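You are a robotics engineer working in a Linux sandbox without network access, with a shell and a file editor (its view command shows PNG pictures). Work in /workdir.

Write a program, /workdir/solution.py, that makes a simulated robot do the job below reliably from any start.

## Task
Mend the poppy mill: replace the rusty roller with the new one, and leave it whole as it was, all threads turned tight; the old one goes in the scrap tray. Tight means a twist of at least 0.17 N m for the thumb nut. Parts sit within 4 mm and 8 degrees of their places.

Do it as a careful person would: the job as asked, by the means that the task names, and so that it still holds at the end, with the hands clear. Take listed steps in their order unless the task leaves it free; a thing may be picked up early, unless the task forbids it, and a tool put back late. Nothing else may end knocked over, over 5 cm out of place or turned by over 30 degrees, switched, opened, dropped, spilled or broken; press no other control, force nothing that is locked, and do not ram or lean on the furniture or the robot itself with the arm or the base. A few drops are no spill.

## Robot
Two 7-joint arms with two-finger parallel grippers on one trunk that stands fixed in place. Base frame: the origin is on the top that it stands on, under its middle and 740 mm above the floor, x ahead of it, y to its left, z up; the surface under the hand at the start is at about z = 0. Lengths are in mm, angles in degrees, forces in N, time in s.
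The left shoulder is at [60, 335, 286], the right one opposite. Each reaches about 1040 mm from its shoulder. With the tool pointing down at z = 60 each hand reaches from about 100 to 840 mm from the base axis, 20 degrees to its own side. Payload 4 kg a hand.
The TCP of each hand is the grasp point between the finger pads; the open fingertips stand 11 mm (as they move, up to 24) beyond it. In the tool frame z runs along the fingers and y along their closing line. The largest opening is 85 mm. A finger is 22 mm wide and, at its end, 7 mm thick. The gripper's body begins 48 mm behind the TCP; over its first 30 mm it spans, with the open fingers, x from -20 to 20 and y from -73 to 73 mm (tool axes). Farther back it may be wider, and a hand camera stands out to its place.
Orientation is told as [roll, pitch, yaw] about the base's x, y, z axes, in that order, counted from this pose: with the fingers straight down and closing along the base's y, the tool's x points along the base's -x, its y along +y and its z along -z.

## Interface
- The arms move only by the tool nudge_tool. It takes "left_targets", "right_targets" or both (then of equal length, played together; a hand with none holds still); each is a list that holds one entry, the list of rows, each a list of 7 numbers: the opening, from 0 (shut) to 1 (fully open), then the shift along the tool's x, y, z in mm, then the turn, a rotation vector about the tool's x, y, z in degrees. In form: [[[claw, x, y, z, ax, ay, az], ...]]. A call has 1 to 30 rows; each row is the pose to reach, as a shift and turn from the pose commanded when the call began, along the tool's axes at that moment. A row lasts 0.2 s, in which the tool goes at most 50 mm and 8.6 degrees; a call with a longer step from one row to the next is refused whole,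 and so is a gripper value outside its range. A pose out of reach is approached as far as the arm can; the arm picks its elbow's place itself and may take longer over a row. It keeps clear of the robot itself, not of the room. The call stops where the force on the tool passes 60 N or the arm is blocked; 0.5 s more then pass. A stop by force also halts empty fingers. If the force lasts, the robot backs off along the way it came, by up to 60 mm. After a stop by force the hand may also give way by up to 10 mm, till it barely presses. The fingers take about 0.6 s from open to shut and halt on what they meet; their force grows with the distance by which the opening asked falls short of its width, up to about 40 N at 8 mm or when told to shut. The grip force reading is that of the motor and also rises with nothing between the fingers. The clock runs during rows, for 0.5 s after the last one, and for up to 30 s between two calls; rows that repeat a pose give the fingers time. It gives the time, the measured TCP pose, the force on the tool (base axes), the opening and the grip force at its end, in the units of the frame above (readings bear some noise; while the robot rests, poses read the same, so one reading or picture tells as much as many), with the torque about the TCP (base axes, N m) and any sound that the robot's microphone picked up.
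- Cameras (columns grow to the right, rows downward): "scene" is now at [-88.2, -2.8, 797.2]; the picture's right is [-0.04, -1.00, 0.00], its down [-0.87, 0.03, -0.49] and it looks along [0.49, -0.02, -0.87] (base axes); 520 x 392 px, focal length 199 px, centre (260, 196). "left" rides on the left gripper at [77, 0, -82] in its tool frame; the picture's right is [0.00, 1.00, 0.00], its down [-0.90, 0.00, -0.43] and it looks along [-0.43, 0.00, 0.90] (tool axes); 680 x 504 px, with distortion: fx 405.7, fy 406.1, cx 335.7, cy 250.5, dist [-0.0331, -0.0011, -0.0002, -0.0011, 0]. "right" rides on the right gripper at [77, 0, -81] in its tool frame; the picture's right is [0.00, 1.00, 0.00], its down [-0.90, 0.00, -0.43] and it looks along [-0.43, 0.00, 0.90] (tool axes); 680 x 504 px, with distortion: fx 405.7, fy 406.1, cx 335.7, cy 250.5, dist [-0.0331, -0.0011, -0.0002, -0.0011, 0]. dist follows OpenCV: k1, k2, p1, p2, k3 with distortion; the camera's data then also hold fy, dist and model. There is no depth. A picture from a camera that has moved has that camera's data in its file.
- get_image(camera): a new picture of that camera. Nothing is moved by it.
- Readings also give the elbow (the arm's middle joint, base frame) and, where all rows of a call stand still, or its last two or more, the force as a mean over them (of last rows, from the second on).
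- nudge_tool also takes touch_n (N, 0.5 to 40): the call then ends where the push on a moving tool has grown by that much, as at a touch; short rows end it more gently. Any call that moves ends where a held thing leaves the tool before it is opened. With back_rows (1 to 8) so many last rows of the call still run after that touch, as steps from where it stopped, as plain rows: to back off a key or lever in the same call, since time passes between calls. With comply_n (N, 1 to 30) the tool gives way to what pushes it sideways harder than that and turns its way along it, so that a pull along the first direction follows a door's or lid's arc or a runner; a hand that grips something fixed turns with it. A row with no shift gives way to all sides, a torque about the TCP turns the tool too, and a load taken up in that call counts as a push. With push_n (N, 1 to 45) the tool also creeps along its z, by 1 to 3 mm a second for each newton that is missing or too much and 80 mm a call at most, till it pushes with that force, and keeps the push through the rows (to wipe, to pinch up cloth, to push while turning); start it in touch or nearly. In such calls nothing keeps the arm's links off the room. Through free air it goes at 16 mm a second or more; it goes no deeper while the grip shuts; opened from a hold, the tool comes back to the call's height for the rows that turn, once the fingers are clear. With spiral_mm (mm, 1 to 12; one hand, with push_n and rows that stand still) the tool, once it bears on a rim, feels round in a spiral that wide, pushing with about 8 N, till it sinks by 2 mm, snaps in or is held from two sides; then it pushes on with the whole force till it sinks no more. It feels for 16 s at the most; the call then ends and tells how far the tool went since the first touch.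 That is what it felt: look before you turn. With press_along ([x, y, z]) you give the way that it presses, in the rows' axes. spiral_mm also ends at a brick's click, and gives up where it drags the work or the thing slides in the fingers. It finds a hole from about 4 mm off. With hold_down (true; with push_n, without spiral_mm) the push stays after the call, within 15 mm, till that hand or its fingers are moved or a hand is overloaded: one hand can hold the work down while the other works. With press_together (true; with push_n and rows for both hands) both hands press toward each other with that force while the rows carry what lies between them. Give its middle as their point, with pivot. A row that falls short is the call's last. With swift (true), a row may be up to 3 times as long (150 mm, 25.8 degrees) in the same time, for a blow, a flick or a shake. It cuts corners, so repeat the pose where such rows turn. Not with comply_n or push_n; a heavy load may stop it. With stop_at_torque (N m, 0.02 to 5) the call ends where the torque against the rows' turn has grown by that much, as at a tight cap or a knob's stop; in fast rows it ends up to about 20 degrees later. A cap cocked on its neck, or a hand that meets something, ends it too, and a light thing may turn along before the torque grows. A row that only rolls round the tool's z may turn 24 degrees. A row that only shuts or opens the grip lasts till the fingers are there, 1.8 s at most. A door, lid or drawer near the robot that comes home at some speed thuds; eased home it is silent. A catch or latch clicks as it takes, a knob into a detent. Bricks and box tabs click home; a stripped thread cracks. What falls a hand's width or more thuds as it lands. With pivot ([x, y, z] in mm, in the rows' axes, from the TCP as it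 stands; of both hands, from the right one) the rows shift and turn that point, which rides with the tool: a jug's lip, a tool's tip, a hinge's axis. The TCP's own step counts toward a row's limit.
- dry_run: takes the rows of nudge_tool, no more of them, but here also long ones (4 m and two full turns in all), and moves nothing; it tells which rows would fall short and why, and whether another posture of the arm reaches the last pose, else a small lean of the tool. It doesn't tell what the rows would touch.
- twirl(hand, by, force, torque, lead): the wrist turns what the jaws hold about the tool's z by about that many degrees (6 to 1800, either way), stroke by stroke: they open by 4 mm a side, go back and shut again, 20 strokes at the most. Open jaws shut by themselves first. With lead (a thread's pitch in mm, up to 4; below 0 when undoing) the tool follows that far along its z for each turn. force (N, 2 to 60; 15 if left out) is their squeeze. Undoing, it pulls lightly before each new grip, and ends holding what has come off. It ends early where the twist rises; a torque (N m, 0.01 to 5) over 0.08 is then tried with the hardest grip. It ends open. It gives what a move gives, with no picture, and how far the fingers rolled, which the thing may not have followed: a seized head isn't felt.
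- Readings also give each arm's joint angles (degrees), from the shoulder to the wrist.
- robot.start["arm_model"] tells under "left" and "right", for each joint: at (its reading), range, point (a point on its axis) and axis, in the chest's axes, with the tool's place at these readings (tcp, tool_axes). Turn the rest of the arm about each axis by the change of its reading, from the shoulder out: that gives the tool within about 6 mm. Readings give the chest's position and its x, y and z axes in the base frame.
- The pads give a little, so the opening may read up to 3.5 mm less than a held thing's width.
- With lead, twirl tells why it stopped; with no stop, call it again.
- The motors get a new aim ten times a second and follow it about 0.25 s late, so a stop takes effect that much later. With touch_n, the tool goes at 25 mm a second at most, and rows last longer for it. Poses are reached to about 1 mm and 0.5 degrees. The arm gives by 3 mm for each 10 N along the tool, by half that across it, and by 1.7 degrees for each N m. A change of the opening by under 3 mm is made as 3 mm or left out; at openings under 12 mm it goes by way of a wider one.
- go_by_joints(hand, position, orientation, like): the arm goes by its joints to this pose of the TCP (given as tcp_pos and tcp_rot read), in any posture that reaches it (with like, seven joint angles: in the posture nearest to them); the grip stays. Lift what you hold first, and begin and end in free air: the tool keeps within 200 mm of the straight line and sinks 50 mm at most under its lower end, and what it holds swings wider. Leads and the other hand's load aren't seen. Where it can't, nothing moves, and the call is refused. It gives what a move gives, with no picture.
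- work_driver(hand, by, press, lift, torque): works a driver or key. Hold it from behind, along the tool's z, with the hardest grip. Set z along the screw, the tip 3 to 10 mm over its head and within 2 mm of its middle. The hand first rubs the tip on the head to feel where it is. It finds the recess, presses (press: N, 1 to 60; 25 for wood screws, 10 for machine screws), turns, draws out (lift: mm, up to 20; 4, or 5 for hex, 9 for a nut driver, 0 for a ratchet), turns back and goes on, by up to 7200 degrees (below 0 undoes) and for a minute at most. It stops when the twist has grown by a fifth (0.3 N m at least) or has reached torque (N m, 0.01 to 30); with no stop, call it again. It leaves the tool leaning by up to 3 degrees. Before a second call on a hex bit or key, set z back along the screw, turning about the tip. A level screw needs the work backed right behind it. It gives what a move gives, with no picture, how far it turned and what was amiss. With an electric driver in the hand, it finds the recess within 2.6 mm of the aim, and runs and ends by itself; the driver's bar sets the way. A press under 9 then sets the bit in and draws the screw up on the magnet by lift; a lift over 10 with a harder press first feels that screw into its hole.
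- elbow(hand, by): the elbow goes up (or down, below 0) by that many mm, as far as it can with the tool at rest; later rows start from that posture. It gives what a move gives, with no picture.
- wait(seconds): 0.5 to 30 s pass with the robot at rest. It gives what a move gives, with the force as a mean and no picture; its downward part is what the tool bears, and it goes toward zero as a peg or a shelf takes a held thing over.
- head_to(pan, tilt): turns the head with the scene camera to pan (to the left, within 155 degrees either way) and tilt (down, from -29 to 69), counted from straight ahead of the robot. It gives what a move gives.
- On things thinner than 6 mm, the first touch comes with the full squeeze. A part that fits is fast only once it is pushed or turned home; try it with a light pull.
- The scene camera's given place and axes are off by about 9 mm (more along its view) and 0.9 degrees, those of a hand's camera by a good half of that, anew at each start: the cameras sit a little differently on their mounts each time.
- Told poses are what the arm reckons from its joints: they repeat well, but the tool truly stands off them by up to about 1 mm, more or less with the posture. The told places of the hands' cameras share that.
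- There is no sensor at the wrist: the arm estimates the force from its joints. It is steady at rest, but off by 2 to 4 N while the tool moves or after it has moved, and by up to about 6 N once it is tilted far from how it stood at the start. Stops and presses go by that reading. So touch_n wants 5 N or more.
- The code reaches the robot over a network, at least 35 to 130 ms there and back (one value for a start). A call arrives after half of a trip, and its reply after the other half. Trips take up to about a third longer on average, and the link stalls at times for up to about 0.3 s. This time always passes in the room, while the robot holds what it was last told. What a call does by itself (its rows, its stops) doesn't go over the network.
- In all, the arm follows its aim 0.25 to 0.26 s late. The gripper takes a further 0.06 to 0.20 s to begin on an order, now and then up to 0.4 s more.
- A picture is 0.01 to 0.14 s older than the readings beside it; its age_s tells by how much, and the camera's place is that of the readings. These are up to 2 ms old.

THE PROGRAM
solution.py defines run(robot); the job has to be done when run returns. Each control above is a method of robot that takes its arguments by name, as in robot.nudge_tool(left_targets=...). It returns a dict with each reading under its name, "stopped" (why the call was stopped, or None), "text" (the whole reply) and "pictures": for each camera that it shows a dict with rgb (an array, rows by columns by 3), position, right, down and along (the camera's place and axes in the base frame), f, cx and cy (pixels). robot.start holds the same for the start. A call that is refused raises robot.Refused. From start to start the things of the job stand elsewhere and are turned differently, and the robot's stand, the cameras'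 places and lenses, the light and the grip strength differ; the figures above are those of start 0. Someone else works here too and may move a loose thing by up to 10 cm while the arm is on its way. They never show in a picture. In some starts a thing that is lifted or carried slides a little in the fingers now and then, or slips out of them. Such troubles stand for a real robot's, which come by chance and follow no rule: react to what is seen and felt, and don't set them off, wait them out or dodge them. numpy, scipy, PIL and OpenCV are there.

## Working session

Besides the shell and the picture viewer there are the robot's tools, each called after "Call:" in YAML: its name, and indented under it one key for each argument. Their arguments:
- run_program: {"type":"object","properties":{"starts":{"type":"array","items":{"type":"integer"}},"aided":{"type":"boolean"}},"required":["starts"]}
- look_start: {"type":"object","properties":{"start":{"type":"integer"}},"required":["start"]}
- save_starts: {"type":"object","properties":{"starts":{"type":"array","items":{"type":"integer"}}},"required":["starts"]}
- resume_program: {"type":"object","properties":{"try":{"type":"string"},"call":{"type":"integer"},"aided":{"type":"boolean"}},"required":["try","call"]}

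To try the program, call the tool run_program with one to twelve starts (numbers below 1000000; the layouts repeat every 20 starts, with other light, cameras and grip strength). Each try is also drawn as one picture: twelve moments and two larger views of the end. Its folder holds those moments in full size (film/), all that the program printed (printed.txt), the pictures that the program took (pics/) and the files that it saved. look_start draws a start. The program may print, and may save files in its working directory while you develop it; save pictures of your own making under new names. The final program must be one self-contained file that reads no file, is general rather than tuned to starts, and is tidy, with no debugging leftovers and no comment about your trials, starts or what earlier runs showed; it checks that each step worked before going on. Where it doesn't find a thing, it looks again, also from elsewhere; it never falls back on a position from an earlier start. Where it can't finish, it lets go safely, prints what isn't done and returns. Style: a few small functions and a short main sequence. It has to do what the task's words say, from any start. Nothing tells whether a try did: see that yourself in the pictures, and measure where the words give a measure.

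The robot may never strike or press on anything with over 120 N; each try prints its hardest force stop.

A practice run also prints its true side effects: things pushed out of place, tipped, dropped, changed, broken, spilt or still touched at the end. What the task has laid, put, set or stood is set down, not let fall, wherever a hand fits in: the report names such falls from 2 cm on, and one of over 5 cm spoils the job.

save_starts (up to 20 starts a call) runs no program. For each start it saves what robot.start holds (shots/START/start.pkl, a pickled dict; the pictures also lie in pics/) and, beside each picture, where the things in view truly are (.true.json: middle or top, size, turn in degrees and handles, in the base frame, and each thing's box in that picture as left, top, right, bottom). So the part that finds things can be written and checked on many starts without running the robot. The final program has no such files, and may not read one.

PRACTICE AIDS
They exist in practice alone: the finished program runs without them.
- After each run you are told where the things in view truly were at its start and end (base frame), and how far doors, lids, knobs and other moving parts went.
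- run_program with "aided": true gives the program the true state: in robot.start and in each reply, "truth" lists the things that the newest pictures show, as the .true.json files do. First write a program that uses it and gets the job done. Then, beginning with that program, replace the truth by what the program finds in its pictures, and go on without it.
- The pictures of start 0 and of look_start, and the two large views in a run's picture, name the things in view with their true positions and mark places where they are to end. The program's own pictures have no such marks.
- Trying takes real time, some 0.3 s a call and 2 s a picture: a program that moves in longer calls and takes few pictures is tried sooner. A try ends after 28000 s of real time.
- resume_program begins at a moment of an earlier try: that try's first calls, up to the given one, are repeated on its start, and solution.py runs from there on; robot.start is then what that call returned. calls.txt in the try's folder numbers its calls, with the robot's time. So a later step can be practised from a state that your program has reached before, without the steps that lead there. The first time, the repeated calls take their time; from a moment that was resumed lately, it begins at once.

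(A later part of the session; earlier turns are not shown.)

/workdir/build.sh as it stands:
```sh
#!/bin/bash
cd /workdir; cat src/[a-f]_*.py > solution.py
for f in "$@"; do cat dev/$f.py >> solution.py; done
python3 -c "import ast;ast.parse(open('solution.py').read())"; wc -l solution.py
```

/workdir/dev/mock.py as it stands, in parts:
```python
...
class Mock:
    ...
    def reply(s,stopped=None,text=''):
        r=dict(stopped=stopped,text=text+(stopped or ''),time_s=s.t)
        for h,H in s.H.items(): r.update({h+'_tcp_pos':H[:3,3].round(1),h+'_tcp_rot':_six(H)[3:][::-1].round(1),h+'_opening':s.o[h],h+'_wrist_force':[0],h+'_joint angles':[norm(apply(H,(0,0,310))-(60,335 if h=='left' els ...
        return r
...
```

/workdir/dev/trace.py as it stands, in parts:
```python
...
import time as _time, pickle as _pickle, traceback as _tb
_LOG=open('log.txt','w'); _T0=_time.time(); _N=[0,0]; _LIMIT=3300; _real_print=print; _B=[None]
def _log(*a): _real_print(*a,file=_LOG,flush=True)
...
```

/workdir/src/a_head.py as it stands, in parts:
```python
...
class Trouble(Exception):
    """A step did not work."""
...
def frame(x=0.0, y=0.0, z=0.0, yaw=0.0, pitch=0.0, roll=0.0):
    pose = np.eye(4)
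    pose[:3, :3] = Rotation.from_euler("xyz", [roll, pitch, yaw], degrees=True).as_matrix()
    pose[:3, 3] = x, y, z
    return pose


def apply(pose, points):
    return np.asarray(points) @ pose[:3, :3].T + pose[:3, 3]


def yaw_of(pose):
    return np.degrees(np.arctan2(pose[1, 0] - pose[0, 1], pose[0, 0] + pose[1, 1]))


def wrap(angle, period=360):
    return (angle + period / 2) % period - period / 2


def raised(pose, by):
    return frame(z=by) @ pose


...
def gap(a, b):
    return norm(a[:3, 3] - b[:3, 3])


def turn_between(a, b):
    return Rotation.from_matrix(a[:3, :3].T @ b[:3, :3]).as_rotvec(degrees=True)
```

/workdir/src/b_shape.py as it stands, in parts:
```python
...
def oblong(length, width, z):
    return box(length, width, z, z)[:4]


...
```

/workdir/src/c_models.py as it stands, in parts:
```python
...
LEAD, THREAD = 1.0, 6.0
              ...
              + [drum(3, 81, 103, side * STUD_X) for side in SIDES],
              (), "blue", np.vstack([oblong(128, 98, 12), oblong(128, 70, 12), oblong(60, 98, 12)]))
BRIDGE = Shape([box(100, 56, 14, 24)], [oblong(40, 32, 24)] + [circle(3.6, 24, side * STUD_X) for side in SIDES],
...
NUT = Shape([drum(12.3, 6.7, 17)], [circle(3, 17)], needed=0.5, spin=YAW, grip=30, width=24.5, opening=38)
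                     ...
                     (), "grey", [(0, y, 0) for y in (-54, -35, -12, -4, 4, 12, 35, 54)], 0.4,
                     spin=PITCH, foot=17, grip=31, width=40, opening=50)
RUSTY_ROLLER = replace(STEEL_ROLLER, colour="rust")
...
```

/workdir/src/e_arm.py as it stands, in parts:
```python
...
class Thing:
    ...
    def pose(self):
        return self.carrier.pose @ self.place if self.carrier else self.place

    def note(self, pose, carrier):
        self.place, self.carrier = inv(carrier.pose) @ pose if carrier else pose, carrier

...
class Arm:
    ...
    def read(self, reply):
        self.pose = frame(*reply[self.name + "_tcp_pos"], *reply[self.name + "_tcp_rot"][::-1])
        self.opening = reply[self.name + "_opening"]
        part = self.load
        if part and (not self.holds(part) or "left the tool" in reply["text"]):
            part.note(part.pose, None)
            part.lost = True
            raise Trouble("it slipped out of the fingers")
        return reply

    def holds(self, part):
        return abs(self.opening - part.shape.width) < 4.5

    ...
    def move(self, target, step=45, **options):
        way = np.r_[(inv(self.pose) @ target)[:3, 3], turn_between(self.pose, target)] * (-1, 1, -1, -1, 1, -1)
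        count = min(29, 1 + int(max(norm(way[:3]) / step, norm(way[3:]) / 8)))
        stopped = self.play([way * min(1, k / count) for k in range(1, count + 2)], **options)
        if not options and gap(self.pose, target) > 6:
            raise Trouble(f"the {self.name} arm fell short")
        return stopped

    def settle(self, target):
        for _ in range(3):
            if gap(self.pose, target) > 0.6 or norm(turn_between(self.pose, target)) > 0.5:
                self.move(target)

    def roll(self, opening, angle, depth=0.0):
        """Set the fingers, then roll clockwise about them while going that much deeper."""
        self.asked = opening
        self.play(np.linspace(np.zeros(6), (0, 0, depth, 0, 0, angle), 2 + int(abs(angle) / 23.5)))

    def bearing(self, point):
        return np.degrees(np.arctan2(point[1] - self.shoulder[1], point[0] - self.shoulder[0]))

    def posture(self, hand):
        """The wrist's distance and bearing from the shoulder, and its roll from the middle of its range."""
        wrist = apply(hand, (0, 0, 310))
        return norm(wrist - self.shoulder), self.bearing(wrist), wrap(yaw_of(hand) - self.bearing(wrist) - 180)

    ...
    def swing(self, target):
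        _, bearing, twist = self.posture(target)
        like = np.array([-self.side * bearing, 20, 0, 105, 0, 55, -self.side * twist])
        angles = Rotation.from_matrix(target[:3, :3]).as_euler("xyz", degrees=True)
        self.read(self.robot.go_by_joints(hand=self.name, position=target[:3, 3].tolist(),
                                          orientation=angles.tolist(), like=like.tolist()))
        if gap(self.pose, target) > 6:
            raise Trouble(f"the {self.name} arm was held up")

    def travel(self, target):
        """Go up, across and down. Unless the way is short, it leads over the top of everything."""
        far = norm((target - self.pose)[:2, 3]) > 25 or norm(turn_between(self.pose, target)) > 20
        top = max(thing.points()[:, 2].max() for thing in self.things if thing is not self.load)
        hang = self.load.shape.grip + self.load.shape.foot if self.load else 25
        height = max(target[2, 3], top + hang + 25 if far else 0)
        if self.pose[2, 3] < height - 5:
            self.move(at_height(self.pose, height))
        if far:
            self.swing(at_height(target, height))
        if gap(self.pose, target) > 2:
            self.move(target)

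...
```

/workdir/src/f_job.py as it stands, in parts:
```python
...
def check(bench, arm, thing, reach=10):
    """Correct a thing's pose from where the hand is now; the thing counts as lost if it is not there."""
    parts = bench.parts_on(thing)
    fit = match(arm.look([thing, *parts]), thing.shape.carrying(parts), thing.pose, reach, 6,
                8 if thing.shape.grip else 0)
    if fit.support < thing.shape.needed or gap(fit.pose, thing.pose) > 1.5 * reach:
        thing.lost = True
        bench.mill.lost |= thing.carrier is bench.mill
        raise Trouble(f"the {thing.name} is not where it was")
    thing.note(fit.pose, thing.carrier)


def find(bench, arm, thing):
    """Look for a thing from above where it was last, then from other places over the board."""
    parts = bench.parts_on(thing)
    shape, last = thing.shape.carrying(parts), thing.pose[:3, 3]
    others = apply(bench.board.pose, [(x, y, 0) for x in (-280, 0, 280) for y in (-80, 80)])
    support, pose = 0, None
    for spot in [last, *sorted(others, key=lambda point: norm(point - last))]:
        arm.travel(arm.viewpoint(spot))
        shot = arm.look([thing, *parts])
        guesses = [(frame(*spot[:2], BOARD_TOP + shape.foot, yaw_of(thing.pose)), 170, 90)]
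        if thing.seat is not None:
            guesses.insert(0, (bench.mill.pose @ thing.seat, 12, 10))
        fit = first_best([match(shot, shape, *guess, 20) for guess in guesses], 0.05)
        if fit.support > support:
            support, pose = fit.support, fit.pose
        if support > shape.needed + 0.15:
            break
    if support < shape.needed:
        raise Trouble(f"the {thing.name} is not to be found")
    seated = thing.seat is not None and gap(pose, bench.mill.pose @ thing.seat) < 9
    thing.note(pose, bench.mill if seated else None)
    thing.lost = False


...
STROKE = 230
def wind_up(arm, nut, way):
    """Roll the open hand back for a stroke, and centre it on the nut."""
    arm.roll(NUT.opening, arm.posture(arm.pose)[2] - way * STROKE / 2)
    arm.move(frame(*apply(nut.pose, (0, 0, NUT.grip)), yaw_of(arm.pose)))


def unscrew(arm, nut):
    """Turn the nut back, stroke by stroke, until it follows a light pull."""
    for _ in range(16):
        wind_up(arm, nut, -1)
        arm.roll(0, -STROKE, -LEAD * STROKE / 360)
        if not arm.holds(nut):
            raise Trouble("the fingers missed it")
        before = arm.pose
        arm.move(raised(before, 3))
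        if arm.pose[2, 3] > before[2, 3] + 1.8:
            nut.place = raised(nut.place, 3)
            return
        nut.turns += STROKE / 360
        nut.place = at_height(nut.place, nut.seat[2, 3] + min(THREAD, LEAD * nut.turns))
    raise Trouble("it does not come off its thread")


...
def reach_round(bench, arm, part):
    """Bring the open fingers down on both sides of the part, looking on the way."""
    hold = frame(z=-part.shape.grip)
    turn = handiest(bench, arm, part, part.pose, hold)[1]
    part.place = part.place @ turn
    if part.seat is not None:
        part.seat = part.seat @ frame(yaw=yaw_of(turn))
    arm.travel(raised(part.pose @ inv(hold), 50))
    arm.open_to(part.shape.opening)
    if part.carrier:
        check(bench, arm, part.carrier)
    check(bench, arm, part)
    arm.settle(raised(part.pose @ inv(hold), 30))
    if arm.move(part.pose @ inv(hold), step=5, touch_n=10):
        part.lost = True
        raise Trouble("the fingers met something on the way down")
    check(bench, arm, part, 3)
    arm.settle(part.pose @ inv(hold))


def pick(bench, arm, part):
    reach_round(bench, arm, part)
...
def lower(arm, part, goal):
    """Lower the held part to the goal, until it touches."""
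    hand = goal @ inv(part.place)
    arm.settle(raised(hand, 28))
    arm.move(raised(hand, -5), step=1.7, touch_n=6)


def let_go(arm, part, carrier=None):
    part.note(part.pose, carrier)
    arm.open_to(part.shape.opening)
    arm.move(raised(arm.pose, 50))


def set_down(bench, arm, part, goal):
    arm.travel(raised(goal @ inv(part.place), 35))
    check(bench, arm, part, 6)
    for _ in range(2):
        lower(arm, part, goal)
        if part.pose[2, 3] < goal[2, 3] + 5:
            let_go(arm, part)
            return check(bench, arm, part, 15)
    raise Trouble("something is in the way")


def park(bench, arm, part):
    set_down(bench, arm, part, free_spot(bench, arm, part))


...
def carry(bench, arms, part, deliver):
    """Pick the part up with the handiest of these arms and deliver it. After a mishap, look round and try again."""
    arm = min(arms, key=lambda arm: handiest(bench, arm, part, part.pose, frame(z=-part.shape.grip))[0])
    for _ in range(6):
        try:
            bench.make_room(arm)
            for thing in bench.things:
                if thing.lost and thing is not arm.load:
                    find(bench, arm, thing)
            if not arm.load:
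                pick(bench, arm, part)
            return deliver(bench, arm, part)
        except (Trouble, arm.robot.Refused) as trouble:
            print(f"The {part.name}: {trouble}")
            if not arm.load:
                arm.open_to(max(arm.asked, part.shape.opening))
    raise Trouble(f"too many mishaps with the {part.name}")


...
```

View /workdir/pics/m.png

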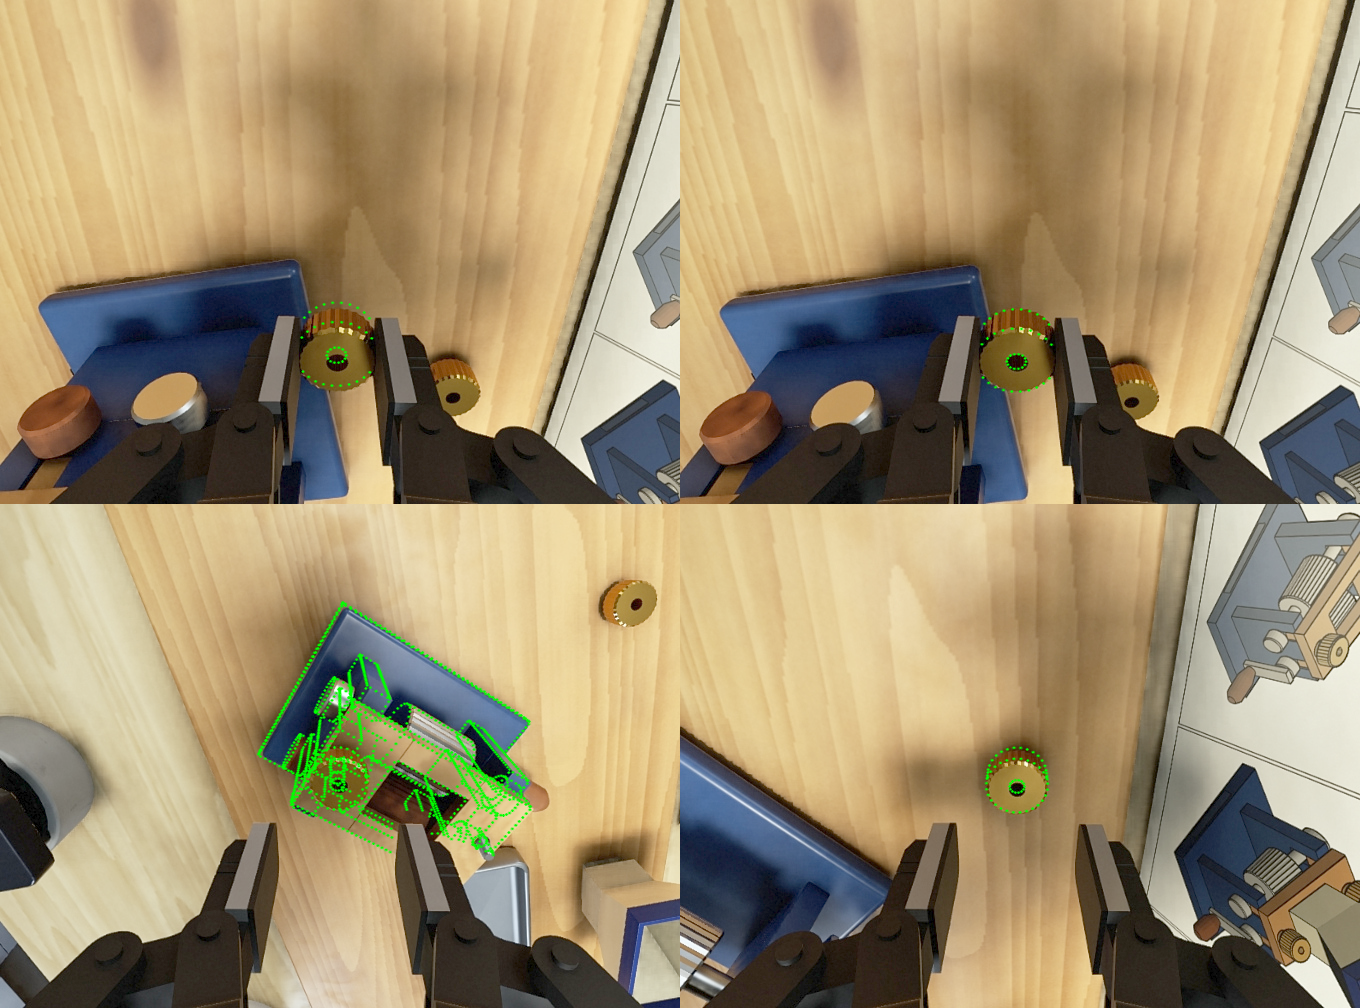

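```bash
cd /workdir; python3 - <<'E'
import re
def sub(f,a,b):
    s=open(f).read(); assert s.count(a)==1,(f,a,s.count(a)); open(f,'w').write(s.replace(a,b))
A='src/e_arm.py'; J='src/f_job.py'; M='src/c_models.py'
sub(M,'grip=31, width=40, opening=50','grip=33, width=40, opening=46')
sub(M,'oblong(60, 98, 12)]))','oblong(60, 98, 12)]), 0.36)')
sub(A,'''        self.opening = reply[self.name + "_opening"]
''','''        self.opening, self.joints = reply[self.name + "_opening"], reply[self.name + "_joint angles"]
''')
sub(A,'''    def bearing(self, point):''','''    def roll_to(self, opening, twist):
        """Roll to this angle from the middle of the wrist's range."""
        last_joint = -self.side * self.joints[6]
        self.roll(opening, last_joint + wrap(self.posture(self.pose)[2] - last_joint) - twist)

    def bearing(self, point):''')
sub(A,'''        _, bearing, twist = self.posture(target)
''','''        """Go by the joints. Rolling swings the elbow out; that is undone first, as the hand would dip on its way."""
        if abs(self.joints[2]) > 50:
            self.roll_to(self.asked, 0)
        _, bearing, twist = self.posture(target)
''')
sub(A,'top + hang + 25 if far','top + hang + 62 if far')
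sub(J,'arm.roll(NUT.opening, arm.posture(arm.pose)[2] - way * STROKE / 2)','arm.roll_to(NUT.opening, way * STROKE / 2)')
sub(J,'''        arm.roll(0, -STROKE, -LEAD * STROKE / 360)
        if not arm.holds(nut):
            raise Trouble("the fingers missed it")
        before = arm.pose
        arm.move(raised(before, 3))
        if arm.pose[2, 3] > before[2, 3] + 1.8:
            nut.place = raised(nut.place, 3)
            return
''','''        start = arm.pose[2, 3]
        arm.roll(0, -STROKE, -LEAD * STROKE / 360)
        if not arm.holds(nut):
            raise Trouble("the fingers missed it")
        arm.move(raised(arm.pose, 4))
        if arm.pose[2, 3] - start > 2.6:
            nut.place = raised(nut.place, arm.pose[2, 3] - start)
            return
''')
sub(J,'''    if arm.move(part.pose @ inv(hold), step=5, touch_n=10):
        part.lost = True
        raise Trouble("the fingers met something on the way down")
    check(bench, arm, part, 3)
    arm.settle(part.pose @ inv(hold))
''','''    if arm.move(part.pose @ inv(hold), step=5, touch_n=10):
        hold = frame(z=-gap(arm.pose, part.pose) - 0.5)
        if gap(arm.pose, part.pose) > part.shape.grip + 4:
            part.lost = True
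            raise Trouble("the fingers met something on the way down")
    check(bench, arm, part, 3)
    arm.settle(part.pose @ inv(hold))
''')
sub(J,'''    arm.travel(raised(goal @ inv(part.place), 35))
    check(bench, arm, part, 6)
    for _ in range(2):
        lower(arm, part, goal)
        if part.pose[2, 3] < goal[2, 3] + 5:
            let_go(arm, part)
            return check(bench, arm, part, 15)
    raise Trouble("something is in the way")
''','''    arm.travel(raised(goal @ inv(part.place), 28))
    for _ in range(2):
        lower(arm, part, goal)
        if part.pose[2, 3] < goal[2, 3] + 8:
            part.note(goal, arm)
            let_go(arm, part)
            return check(bench, arm, part, 20)
    arm.move(raised(arm.pose, 30))
    for thing in bench.things:
        thing.lost |= not thing.carrier and thing is not bench.board and gap(thing.pose, goal) < 200
    raise Trouble("something is in the way")
''')
sub(J,'''    check(bench, arm, part, 6)
    check(bench, arm, mill, 4)
''','''    check_hold(bench, arm, part)
    check(bench, arm, mill, 4)
''')
sub(J,'''def find(bench, arm, thing):''','''def check_hold(bench, arm, part):
    hold = part.place
    check(bench, arm, part, 6)
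    if gap(hold, part.place) > 3.5 or norm(turn_between(hold, part.place)) > 3:
        part.place, part.lost = hold, True
        raise Trouble("it has slid in the fingers")


def find(bench, arm, thing):''')
sub(J,'''            if not arm.load:
                pick(bench, arm, part)
''','''            if arm.load and part.lost:
                park(bench, arm, part)
            if not arm.load:
                pick(bench, arm, part)
''')
sub(J,'''    if fit.support < thing.shape.needed or gap(fit.pose, thing.pose) > 1.5 * reach:
        thing.lost = True
''','''    thing.lost = fit.support < thing.shape.needed or gap(fit.pose, thing.pose) > 1.5 * reach
    if thing.lost:
''')
sub(J,'''                arm.travel(raised(goal @ inv(part.place), 35))
''','''                arm.travel(raised(goal @ inv(part.place), 28))
''')
sub(J,'arm.move(raised(hand, -5), step=1.7, touch_n=6)','arm.move(raised(hand, -7), step=1.7, touch_n=6)')
E
cat dev/mock.py | cut -c1-240
```

```text
"""offline logic test: python3 dev/mock.py START [fault seed]"""
import os,sys; os.environ['OMP_NUM_THREADS']='1'; os.environ['OPENBLAS_NUM_THREADS']='1'
import glob,json,pickle
n=int(sys.argv[1]); os.makedirs(f'/tmp/mock{n}',exist_ok=True); os.chdir(f'/tmp/mock{n}')
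src=''.join(open(f).read() for f in sorted(glob.glob('/workdir/src/[a-f]_*.py')))+open('/workdir/dev/trace.py').read(); open('sol.py','w').write(src)
exec(compile(src,'sol.py','exec')); cv2.setNumThreads(1)
rng=np.random.default_rng(int(sys.argv[2]) if len(sys.argv)>2 else 0); FAULT=len(sys.argv)>2
st=pickle.load(open(f'/workdir/shots/{n}/start.pkl','rb')); TR={t['name']:t for t in json.load(open(f'/workdir/shots/{n}/pics/000_scene.true.json'))['things'] if 'centre' in t}
def P(name,z,a=0): return frame(*TR[name]['centre'][:2],z,TR[name]['yaw']+a)
S=P('poppy mill stand',14)
W=[['board',BOARD,P('poppy mill board',0),(205,140,70),0],['scrap tray',TRAY,P('scrap tray',14),(120,125,130),11],['poppy mill stand',STAND,S,(30,50,120),51.7],['bearing bridge',BRIDGE,S@frame(z=68),(170,110,50),12],
 ['poppy hopper',HOPPER,S@frame(z=83),(30,40,170),43.7],['thumb nut',NUT,S@frame(41,0,92),(130,100,20),8.6],['thumb nut',NUT,S@frame(-41,0,92),(130,100,20),8.6],['rusty roller',RUSTY_ROLLER,S@frame(0,-17.5,62,90),(110,45,20),0],
 ['crank',STEEL_ROLLER,S@frame(0,17.5,62,90),(170,170,170),0],['roller',STEEL_ROLLER,P('roller',31,90),(170,170,170),0]]
def render(pic,C):
    pic=dict(pic,right=C[:3,0],down=C[:3,1],along=C[:3,2],position=C[:3,3]); h,w=pic['rgb'].shape[:2]; pic.pop('dist',0); pic.pop('fy',0)
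    im=np.zeros((h,w,3),np.float32)+(215,195,130); zb=np.full((h,w),1e9); X,Y=np.meshgrid((np.arange(w)-pic['cx'])/pic['f'],(np.arange(h)-pic['cy'])/pic['f'])
    def pr(q): return q[:,:2]/np.maximum(q[:,2:],5)*pic['f']+(pic['cx'],pic['cy'])
    for name,sh,T,col,_ in W:
        L=inv(C)@T
        for sol,pl in list(zip(sh.solids,sh.planes))+[(np.vstack([q+(0,0,.05),q-(0,0,1)]),None) for q in sh.holes]:
            k=1 if pl is not None else .4
            if pl is None: pl=np.unique(ConvexHull(sol).equations.round(5),axis=0)
            px=pr(apply(L,sol)); a=np.clip(px.min(0)-1,0,(w,h)).astype(int); b=np.clip(px.max(0)+2,0,(w,h)).astype(int); sl=np.s_[a[1]:b[1],a[0]:b[0]]
            if (b-a).min()<1: continue
            N=pl[:,:3]@L[:3,:3].T; d=pl[:,3]-N@L[:3,3]; s=X[sl][...,None]*N[:,0]+Y[sl][...,None]*N[:,1]+N[:,2]+1e-9; t=-d/s
            tin=np.where(s<0,t,0); z=tin.max(2); hit=(z<np.where(s>0,t,1e9).min(2))&(z<zb[sl])&(z>0)
            shade=(.65+(pl[:,:3]@T[:3,:3].T)@(.15,.1,.35))[tin.argmax(2)]*k
            zb[sl][hit]=z[hit]; im[sl][hit]=shade[hit][:,None]*col
    pic['rgb']=np.uint8(np.clip(cv2.GaussianBlur(im,(0,0),.7)+rng.normal(0,2,im.shape),0,255)); return pic
def floor(w):
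    p=apply(inv(W[2][2]),w[2][:3,3]); sh=w[1]
    if abs(p[0])<50 and abs(p[1])<30:
        seats={NUT:(41,0,112),BRIDGE:(0,0,82),HOPPER:(0,0,97)}.get(sh,(0,17.5,76))
        return seats[2]+(0 if norm(abs(p[:2])-seats[:2])<1.2 else 6)
    p=apply(inv(W[1][2]),w[2][:3,3]); return 14+sh.foot+4*(abs(p[0])<74 and abs(p[1])<39)
class Mock:
    class Refused(Exception): pass
    def __init__(s):
        s.start=st; s.t=0; s.H={h:frame(*st[h+'_tcp_pos'],*st[h+'_tcp_rot'][::-1]) for h in ('left','right')}; s.o={h:85 for h in s.H}; s.held={h:None for h in s.H}; s.thread={5:2190,6:2190}
        s.C={h:np.vstack([np.transpose([p[k] for k in ('right','down','along','position')]),[0,0,0,1]]) for h,p in st['pictures'].items()}
        for h in s.H: s.C[h]=inv(s.H[h])@s.C[h]
        s.E={h:frame(*rng.normal(0,(3,3,7,.2,.3,.3))) for h in s.C}
    def reply(s,stopped=None,text=''):
        r=dict(stopped=stopped,text=text+(stopped or ''),time_s=s.t)
        for h,H in s.H.items(): r.update({h+'_tcp_pos':H[:3,3].round(1),h+'_tcp_rot':_six(H)[3:][::-1].round(1),h+'_opening':s.o[h],h+'_wrist_force':[0],h+'_joint angles':[norm(apply(H,(0,0,310))-(60,335 if h=='left' else -335,286))]})
        return r
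    def head_to(s,**k): return s.reply()
    def wait(s,**k): return s.reply()
    def get_image(s,camera):
        C=s.H.get(camera,np.eye(4))@s.C[camera]; p=render(st['pictures'][camera],C@s.E[camera]); p.update(right=C[:3,0],down=C[:3,1],along=C[:3,2],position=C[:3,3])
        return dict(pictures={camera:p},truth=[dict(name=w[0],centre=apply(w[2],(0,0,w[4]))) for w in W])
    def put(s,h,H):
        i=s.held[h]
        if i is not None: W[i][2]=H@inv(s.H[h])@W[i][2]
        s.H[h]=H
    def go_by_joints(s,hand,position,orientation,like): s.put(hand,frame(*position,*orientation[::-1])); s.t+=4; return s.reply()
    def claw(s,h,o):
        i=s.held[h]
        if i is not None:
            if o>W[i][1].width:
                s.held[h]=None; s.o[h]=o
                if s.thread.get(i,0)<=0:
                    if W[i][2][2,3]-floor(W[i])>4: _log('FALL',W[i][0],W[i][2][2,3]-floor(W[i]))
                    W[i][2]=at_height(W[i][2],floor(W[i]))
            return
        for i,w in enumerate(W):
            if w[1].grip and o<w[1].width<s.o[h] and norm((inv(s.H[h])@w[2])[:3,3]+(0,0,w[1].grip))<9: s.held[h]=i; s.o[h]=w[1].width; return
        s.o[h]=o
    def screw(s,i,a):
        s.thread[i]=float(np.clip(s.thread[i]+a,0,2190)); W[i][2]=at_height(W[i][2],112-s.thread[i]/365)
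    def nudge_tool(s,touch_n=None,push_n=None,spiral_mm=None,**kw):
        (k,(rows,)),=[x for x in kw.items() if 'targets' in x[0]]; h=k[:-8]; rows=np.array(rows); assert len(rows)<=30
        d=np.diff(np.vstack([np.zeros(6),rows[:,1:]]),axis=0); assert norm(d[:,:3],axis=1).max()<=50 and norm(d[:,3:],axis=1).max()<=(8.6 if abs(d[:,3:5]).max()>0 else 24),d
        s.t+=.5+.2*len(rows); s.claw(h,rows[0,0]*85); r=rows[-1,1:]*(-1,1,-1,-1,1,-1); D=np.eye(4); D[:3,3]=r[:3]; D[:3,:3]=Rotation.from_rotvec(r[3:],degrees=True).as_matrix(); H=s.H[h]@D; i=s.held[h]
        if i in s.thread and floor(W[i])==112 and W[i][2][2,3]<113 and (abs(r[5])>20 or s.thread[i]>0):
            if abs(r[5])>20: s.screw(i,-r[5]); s.H[h]=H
            return s.reply('touch' if touch_n else None)
        s.put(h,H)
        if FAULT and i is None and r[2]<-15 and rng.random()<.04:
            w=min([w for w in W[3:] if w[2][2,3]<33],key=lambda w:gap(w[2],H),default=None)
            if w: w[2]=frame(*rng.uniform(-40,40,2))@w[2]@frame(yaw=rng.uniform(-30,30)); _log('FAULT moved',w[0])
        if i is not None:
            w=W[i]
            if spiral_mm:
                p=apply(inv(W[2][2]),w[2][:3,3]); q=np.sign(p[:2])*{NUT:(41,0),BRIDGE:(0,0),HOPPER:(0,0)}.get(w[1],(0,17.5)); s.put(h,frame(*W[2][2][:2,:2]@(q-p[:2]),-20)@H)
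            if w[2][2,3]<floor(w)-.3 and (r[2]<0 or spiral_mm): s.put(h,raised(s.H[h],floor(w)-w[2][2,3])); return s.reply('touch')
            if FAULT and r[2]>20 and rng.random()<.1:
                s.held[h]=None; s.o[h]=0; w[2]=at_height(w[2],floor(w)); _log('FAULT slip',w[0])
                if floor(w)<40: w[2]=frame(*rng.uniform(-15,15,2))@w[2]
                return s.reply('the held thing left the tool')
        return s.reply()
    def twirl(s,hand,by,**k):
        s.claw(hand,0); i=s.held[hand]
        if i is None: return s.reply(text='hold nothing')
        s.screw(i,by); s.claw(hand,37); s.t+=50; return s.reply(text='stopped: the twist at the wrist rose to the torque asked for'*(s.thread[i]>=2190))
run(Mock())
_real_print(n,'END',[(w[0][-6:],_f(_six(inv(W[2][2])@w[2])[:4],0)) for w in W[3:] if w[0] not in('crank','rusty roller')],'rusty',_f(_six(inv(W[1][2])@W[7][2])[:4],0))
```

```bash
cd /workdir; grep -n "roll_to\|check_hold\|hang + 62\|grip=33" src/*.py | cut -c1-140; sed -i "s/h+'_joint angles':\[norm(apply(H,(0,0,310))-(60,335 if h=='left' else -335,286))\]/h+'_joint angles':s.joints(h)/" dev/mock.py; python3 - <<'E'
s=open('/workdir/dev/mock.py').read()
if 'def joints' not in s:
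    s=s.replace("    def head_to(","""    def joints(s,h):
        sd=1 if h=='left' else -1; w=apply(s.H[h],(0,0,310))-(60,335*sd,286); tw=-sd*wrap(yaw_of(s.H[h])-np.degrees(np.arctan2(w[1],w[0]))-180)
        return [norm(w),0,.6*tw,0,0,0,.5*tw]
    def head_to(""")
open('/workdir/dev/mock.py','w').write(s)
E
(timeout 500 python3 dev/mock.py 3 & timeout 500 python3 dev/mock.py 12 5; wait) 2>&1 | cut -c1-300
```

```text
src/c_models.py:21:                     spin=PITCH, foot=17, grip=33, width=40, opening=46)
src/e_arm.py:79:    def roll_to(self, opening, twist):
src/e_arm.py:99:            self.roll_to(self.asked, 0)
src/e_arm.py:113:        height = max(target[2, 3], top + hang + 62 if far else 0)
src/f_job.py:55:def check_hold(bench, arm, part):
src/f_job.py:174:    arm.roll_to(NUT.opening, way * STROKE / 2)
src/f_job.py:296:    check_hold(bench, arm, part)
The mill is mended, and the rusty roller is in the scrap tray.
3 END [('bridge', '-0 0 68 0'), ('hopper', '-0 0 83 0'), ('mb nut', '41 0 92 -102'), ('mb nut', '-41 0 92 -114'), ('roller', '-0 -18 62 -90')] rusty -0 0 21 90
The rusty roller: it did not come up with the hand
The hopper: the hopper is not where it was
The mill is mended, and the rusty roller is in the scrap tray.
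12 END [('bridge', '-0 0 68 -0'), ('hopper', '-0 -0 83 -0'), ('mb nut', '41 0 92 -118'), ('mb nut', '-41 0 92 -101'), ('roller', '0 -17 62 90')] rusty 0 0 21 90
```

```bash
cd /workdir; sed -i 's/_LIMIT=3300/_LIMIT=3600/' dev/trace.py; ./build.sh trace
```

```text
959 solution.py
```

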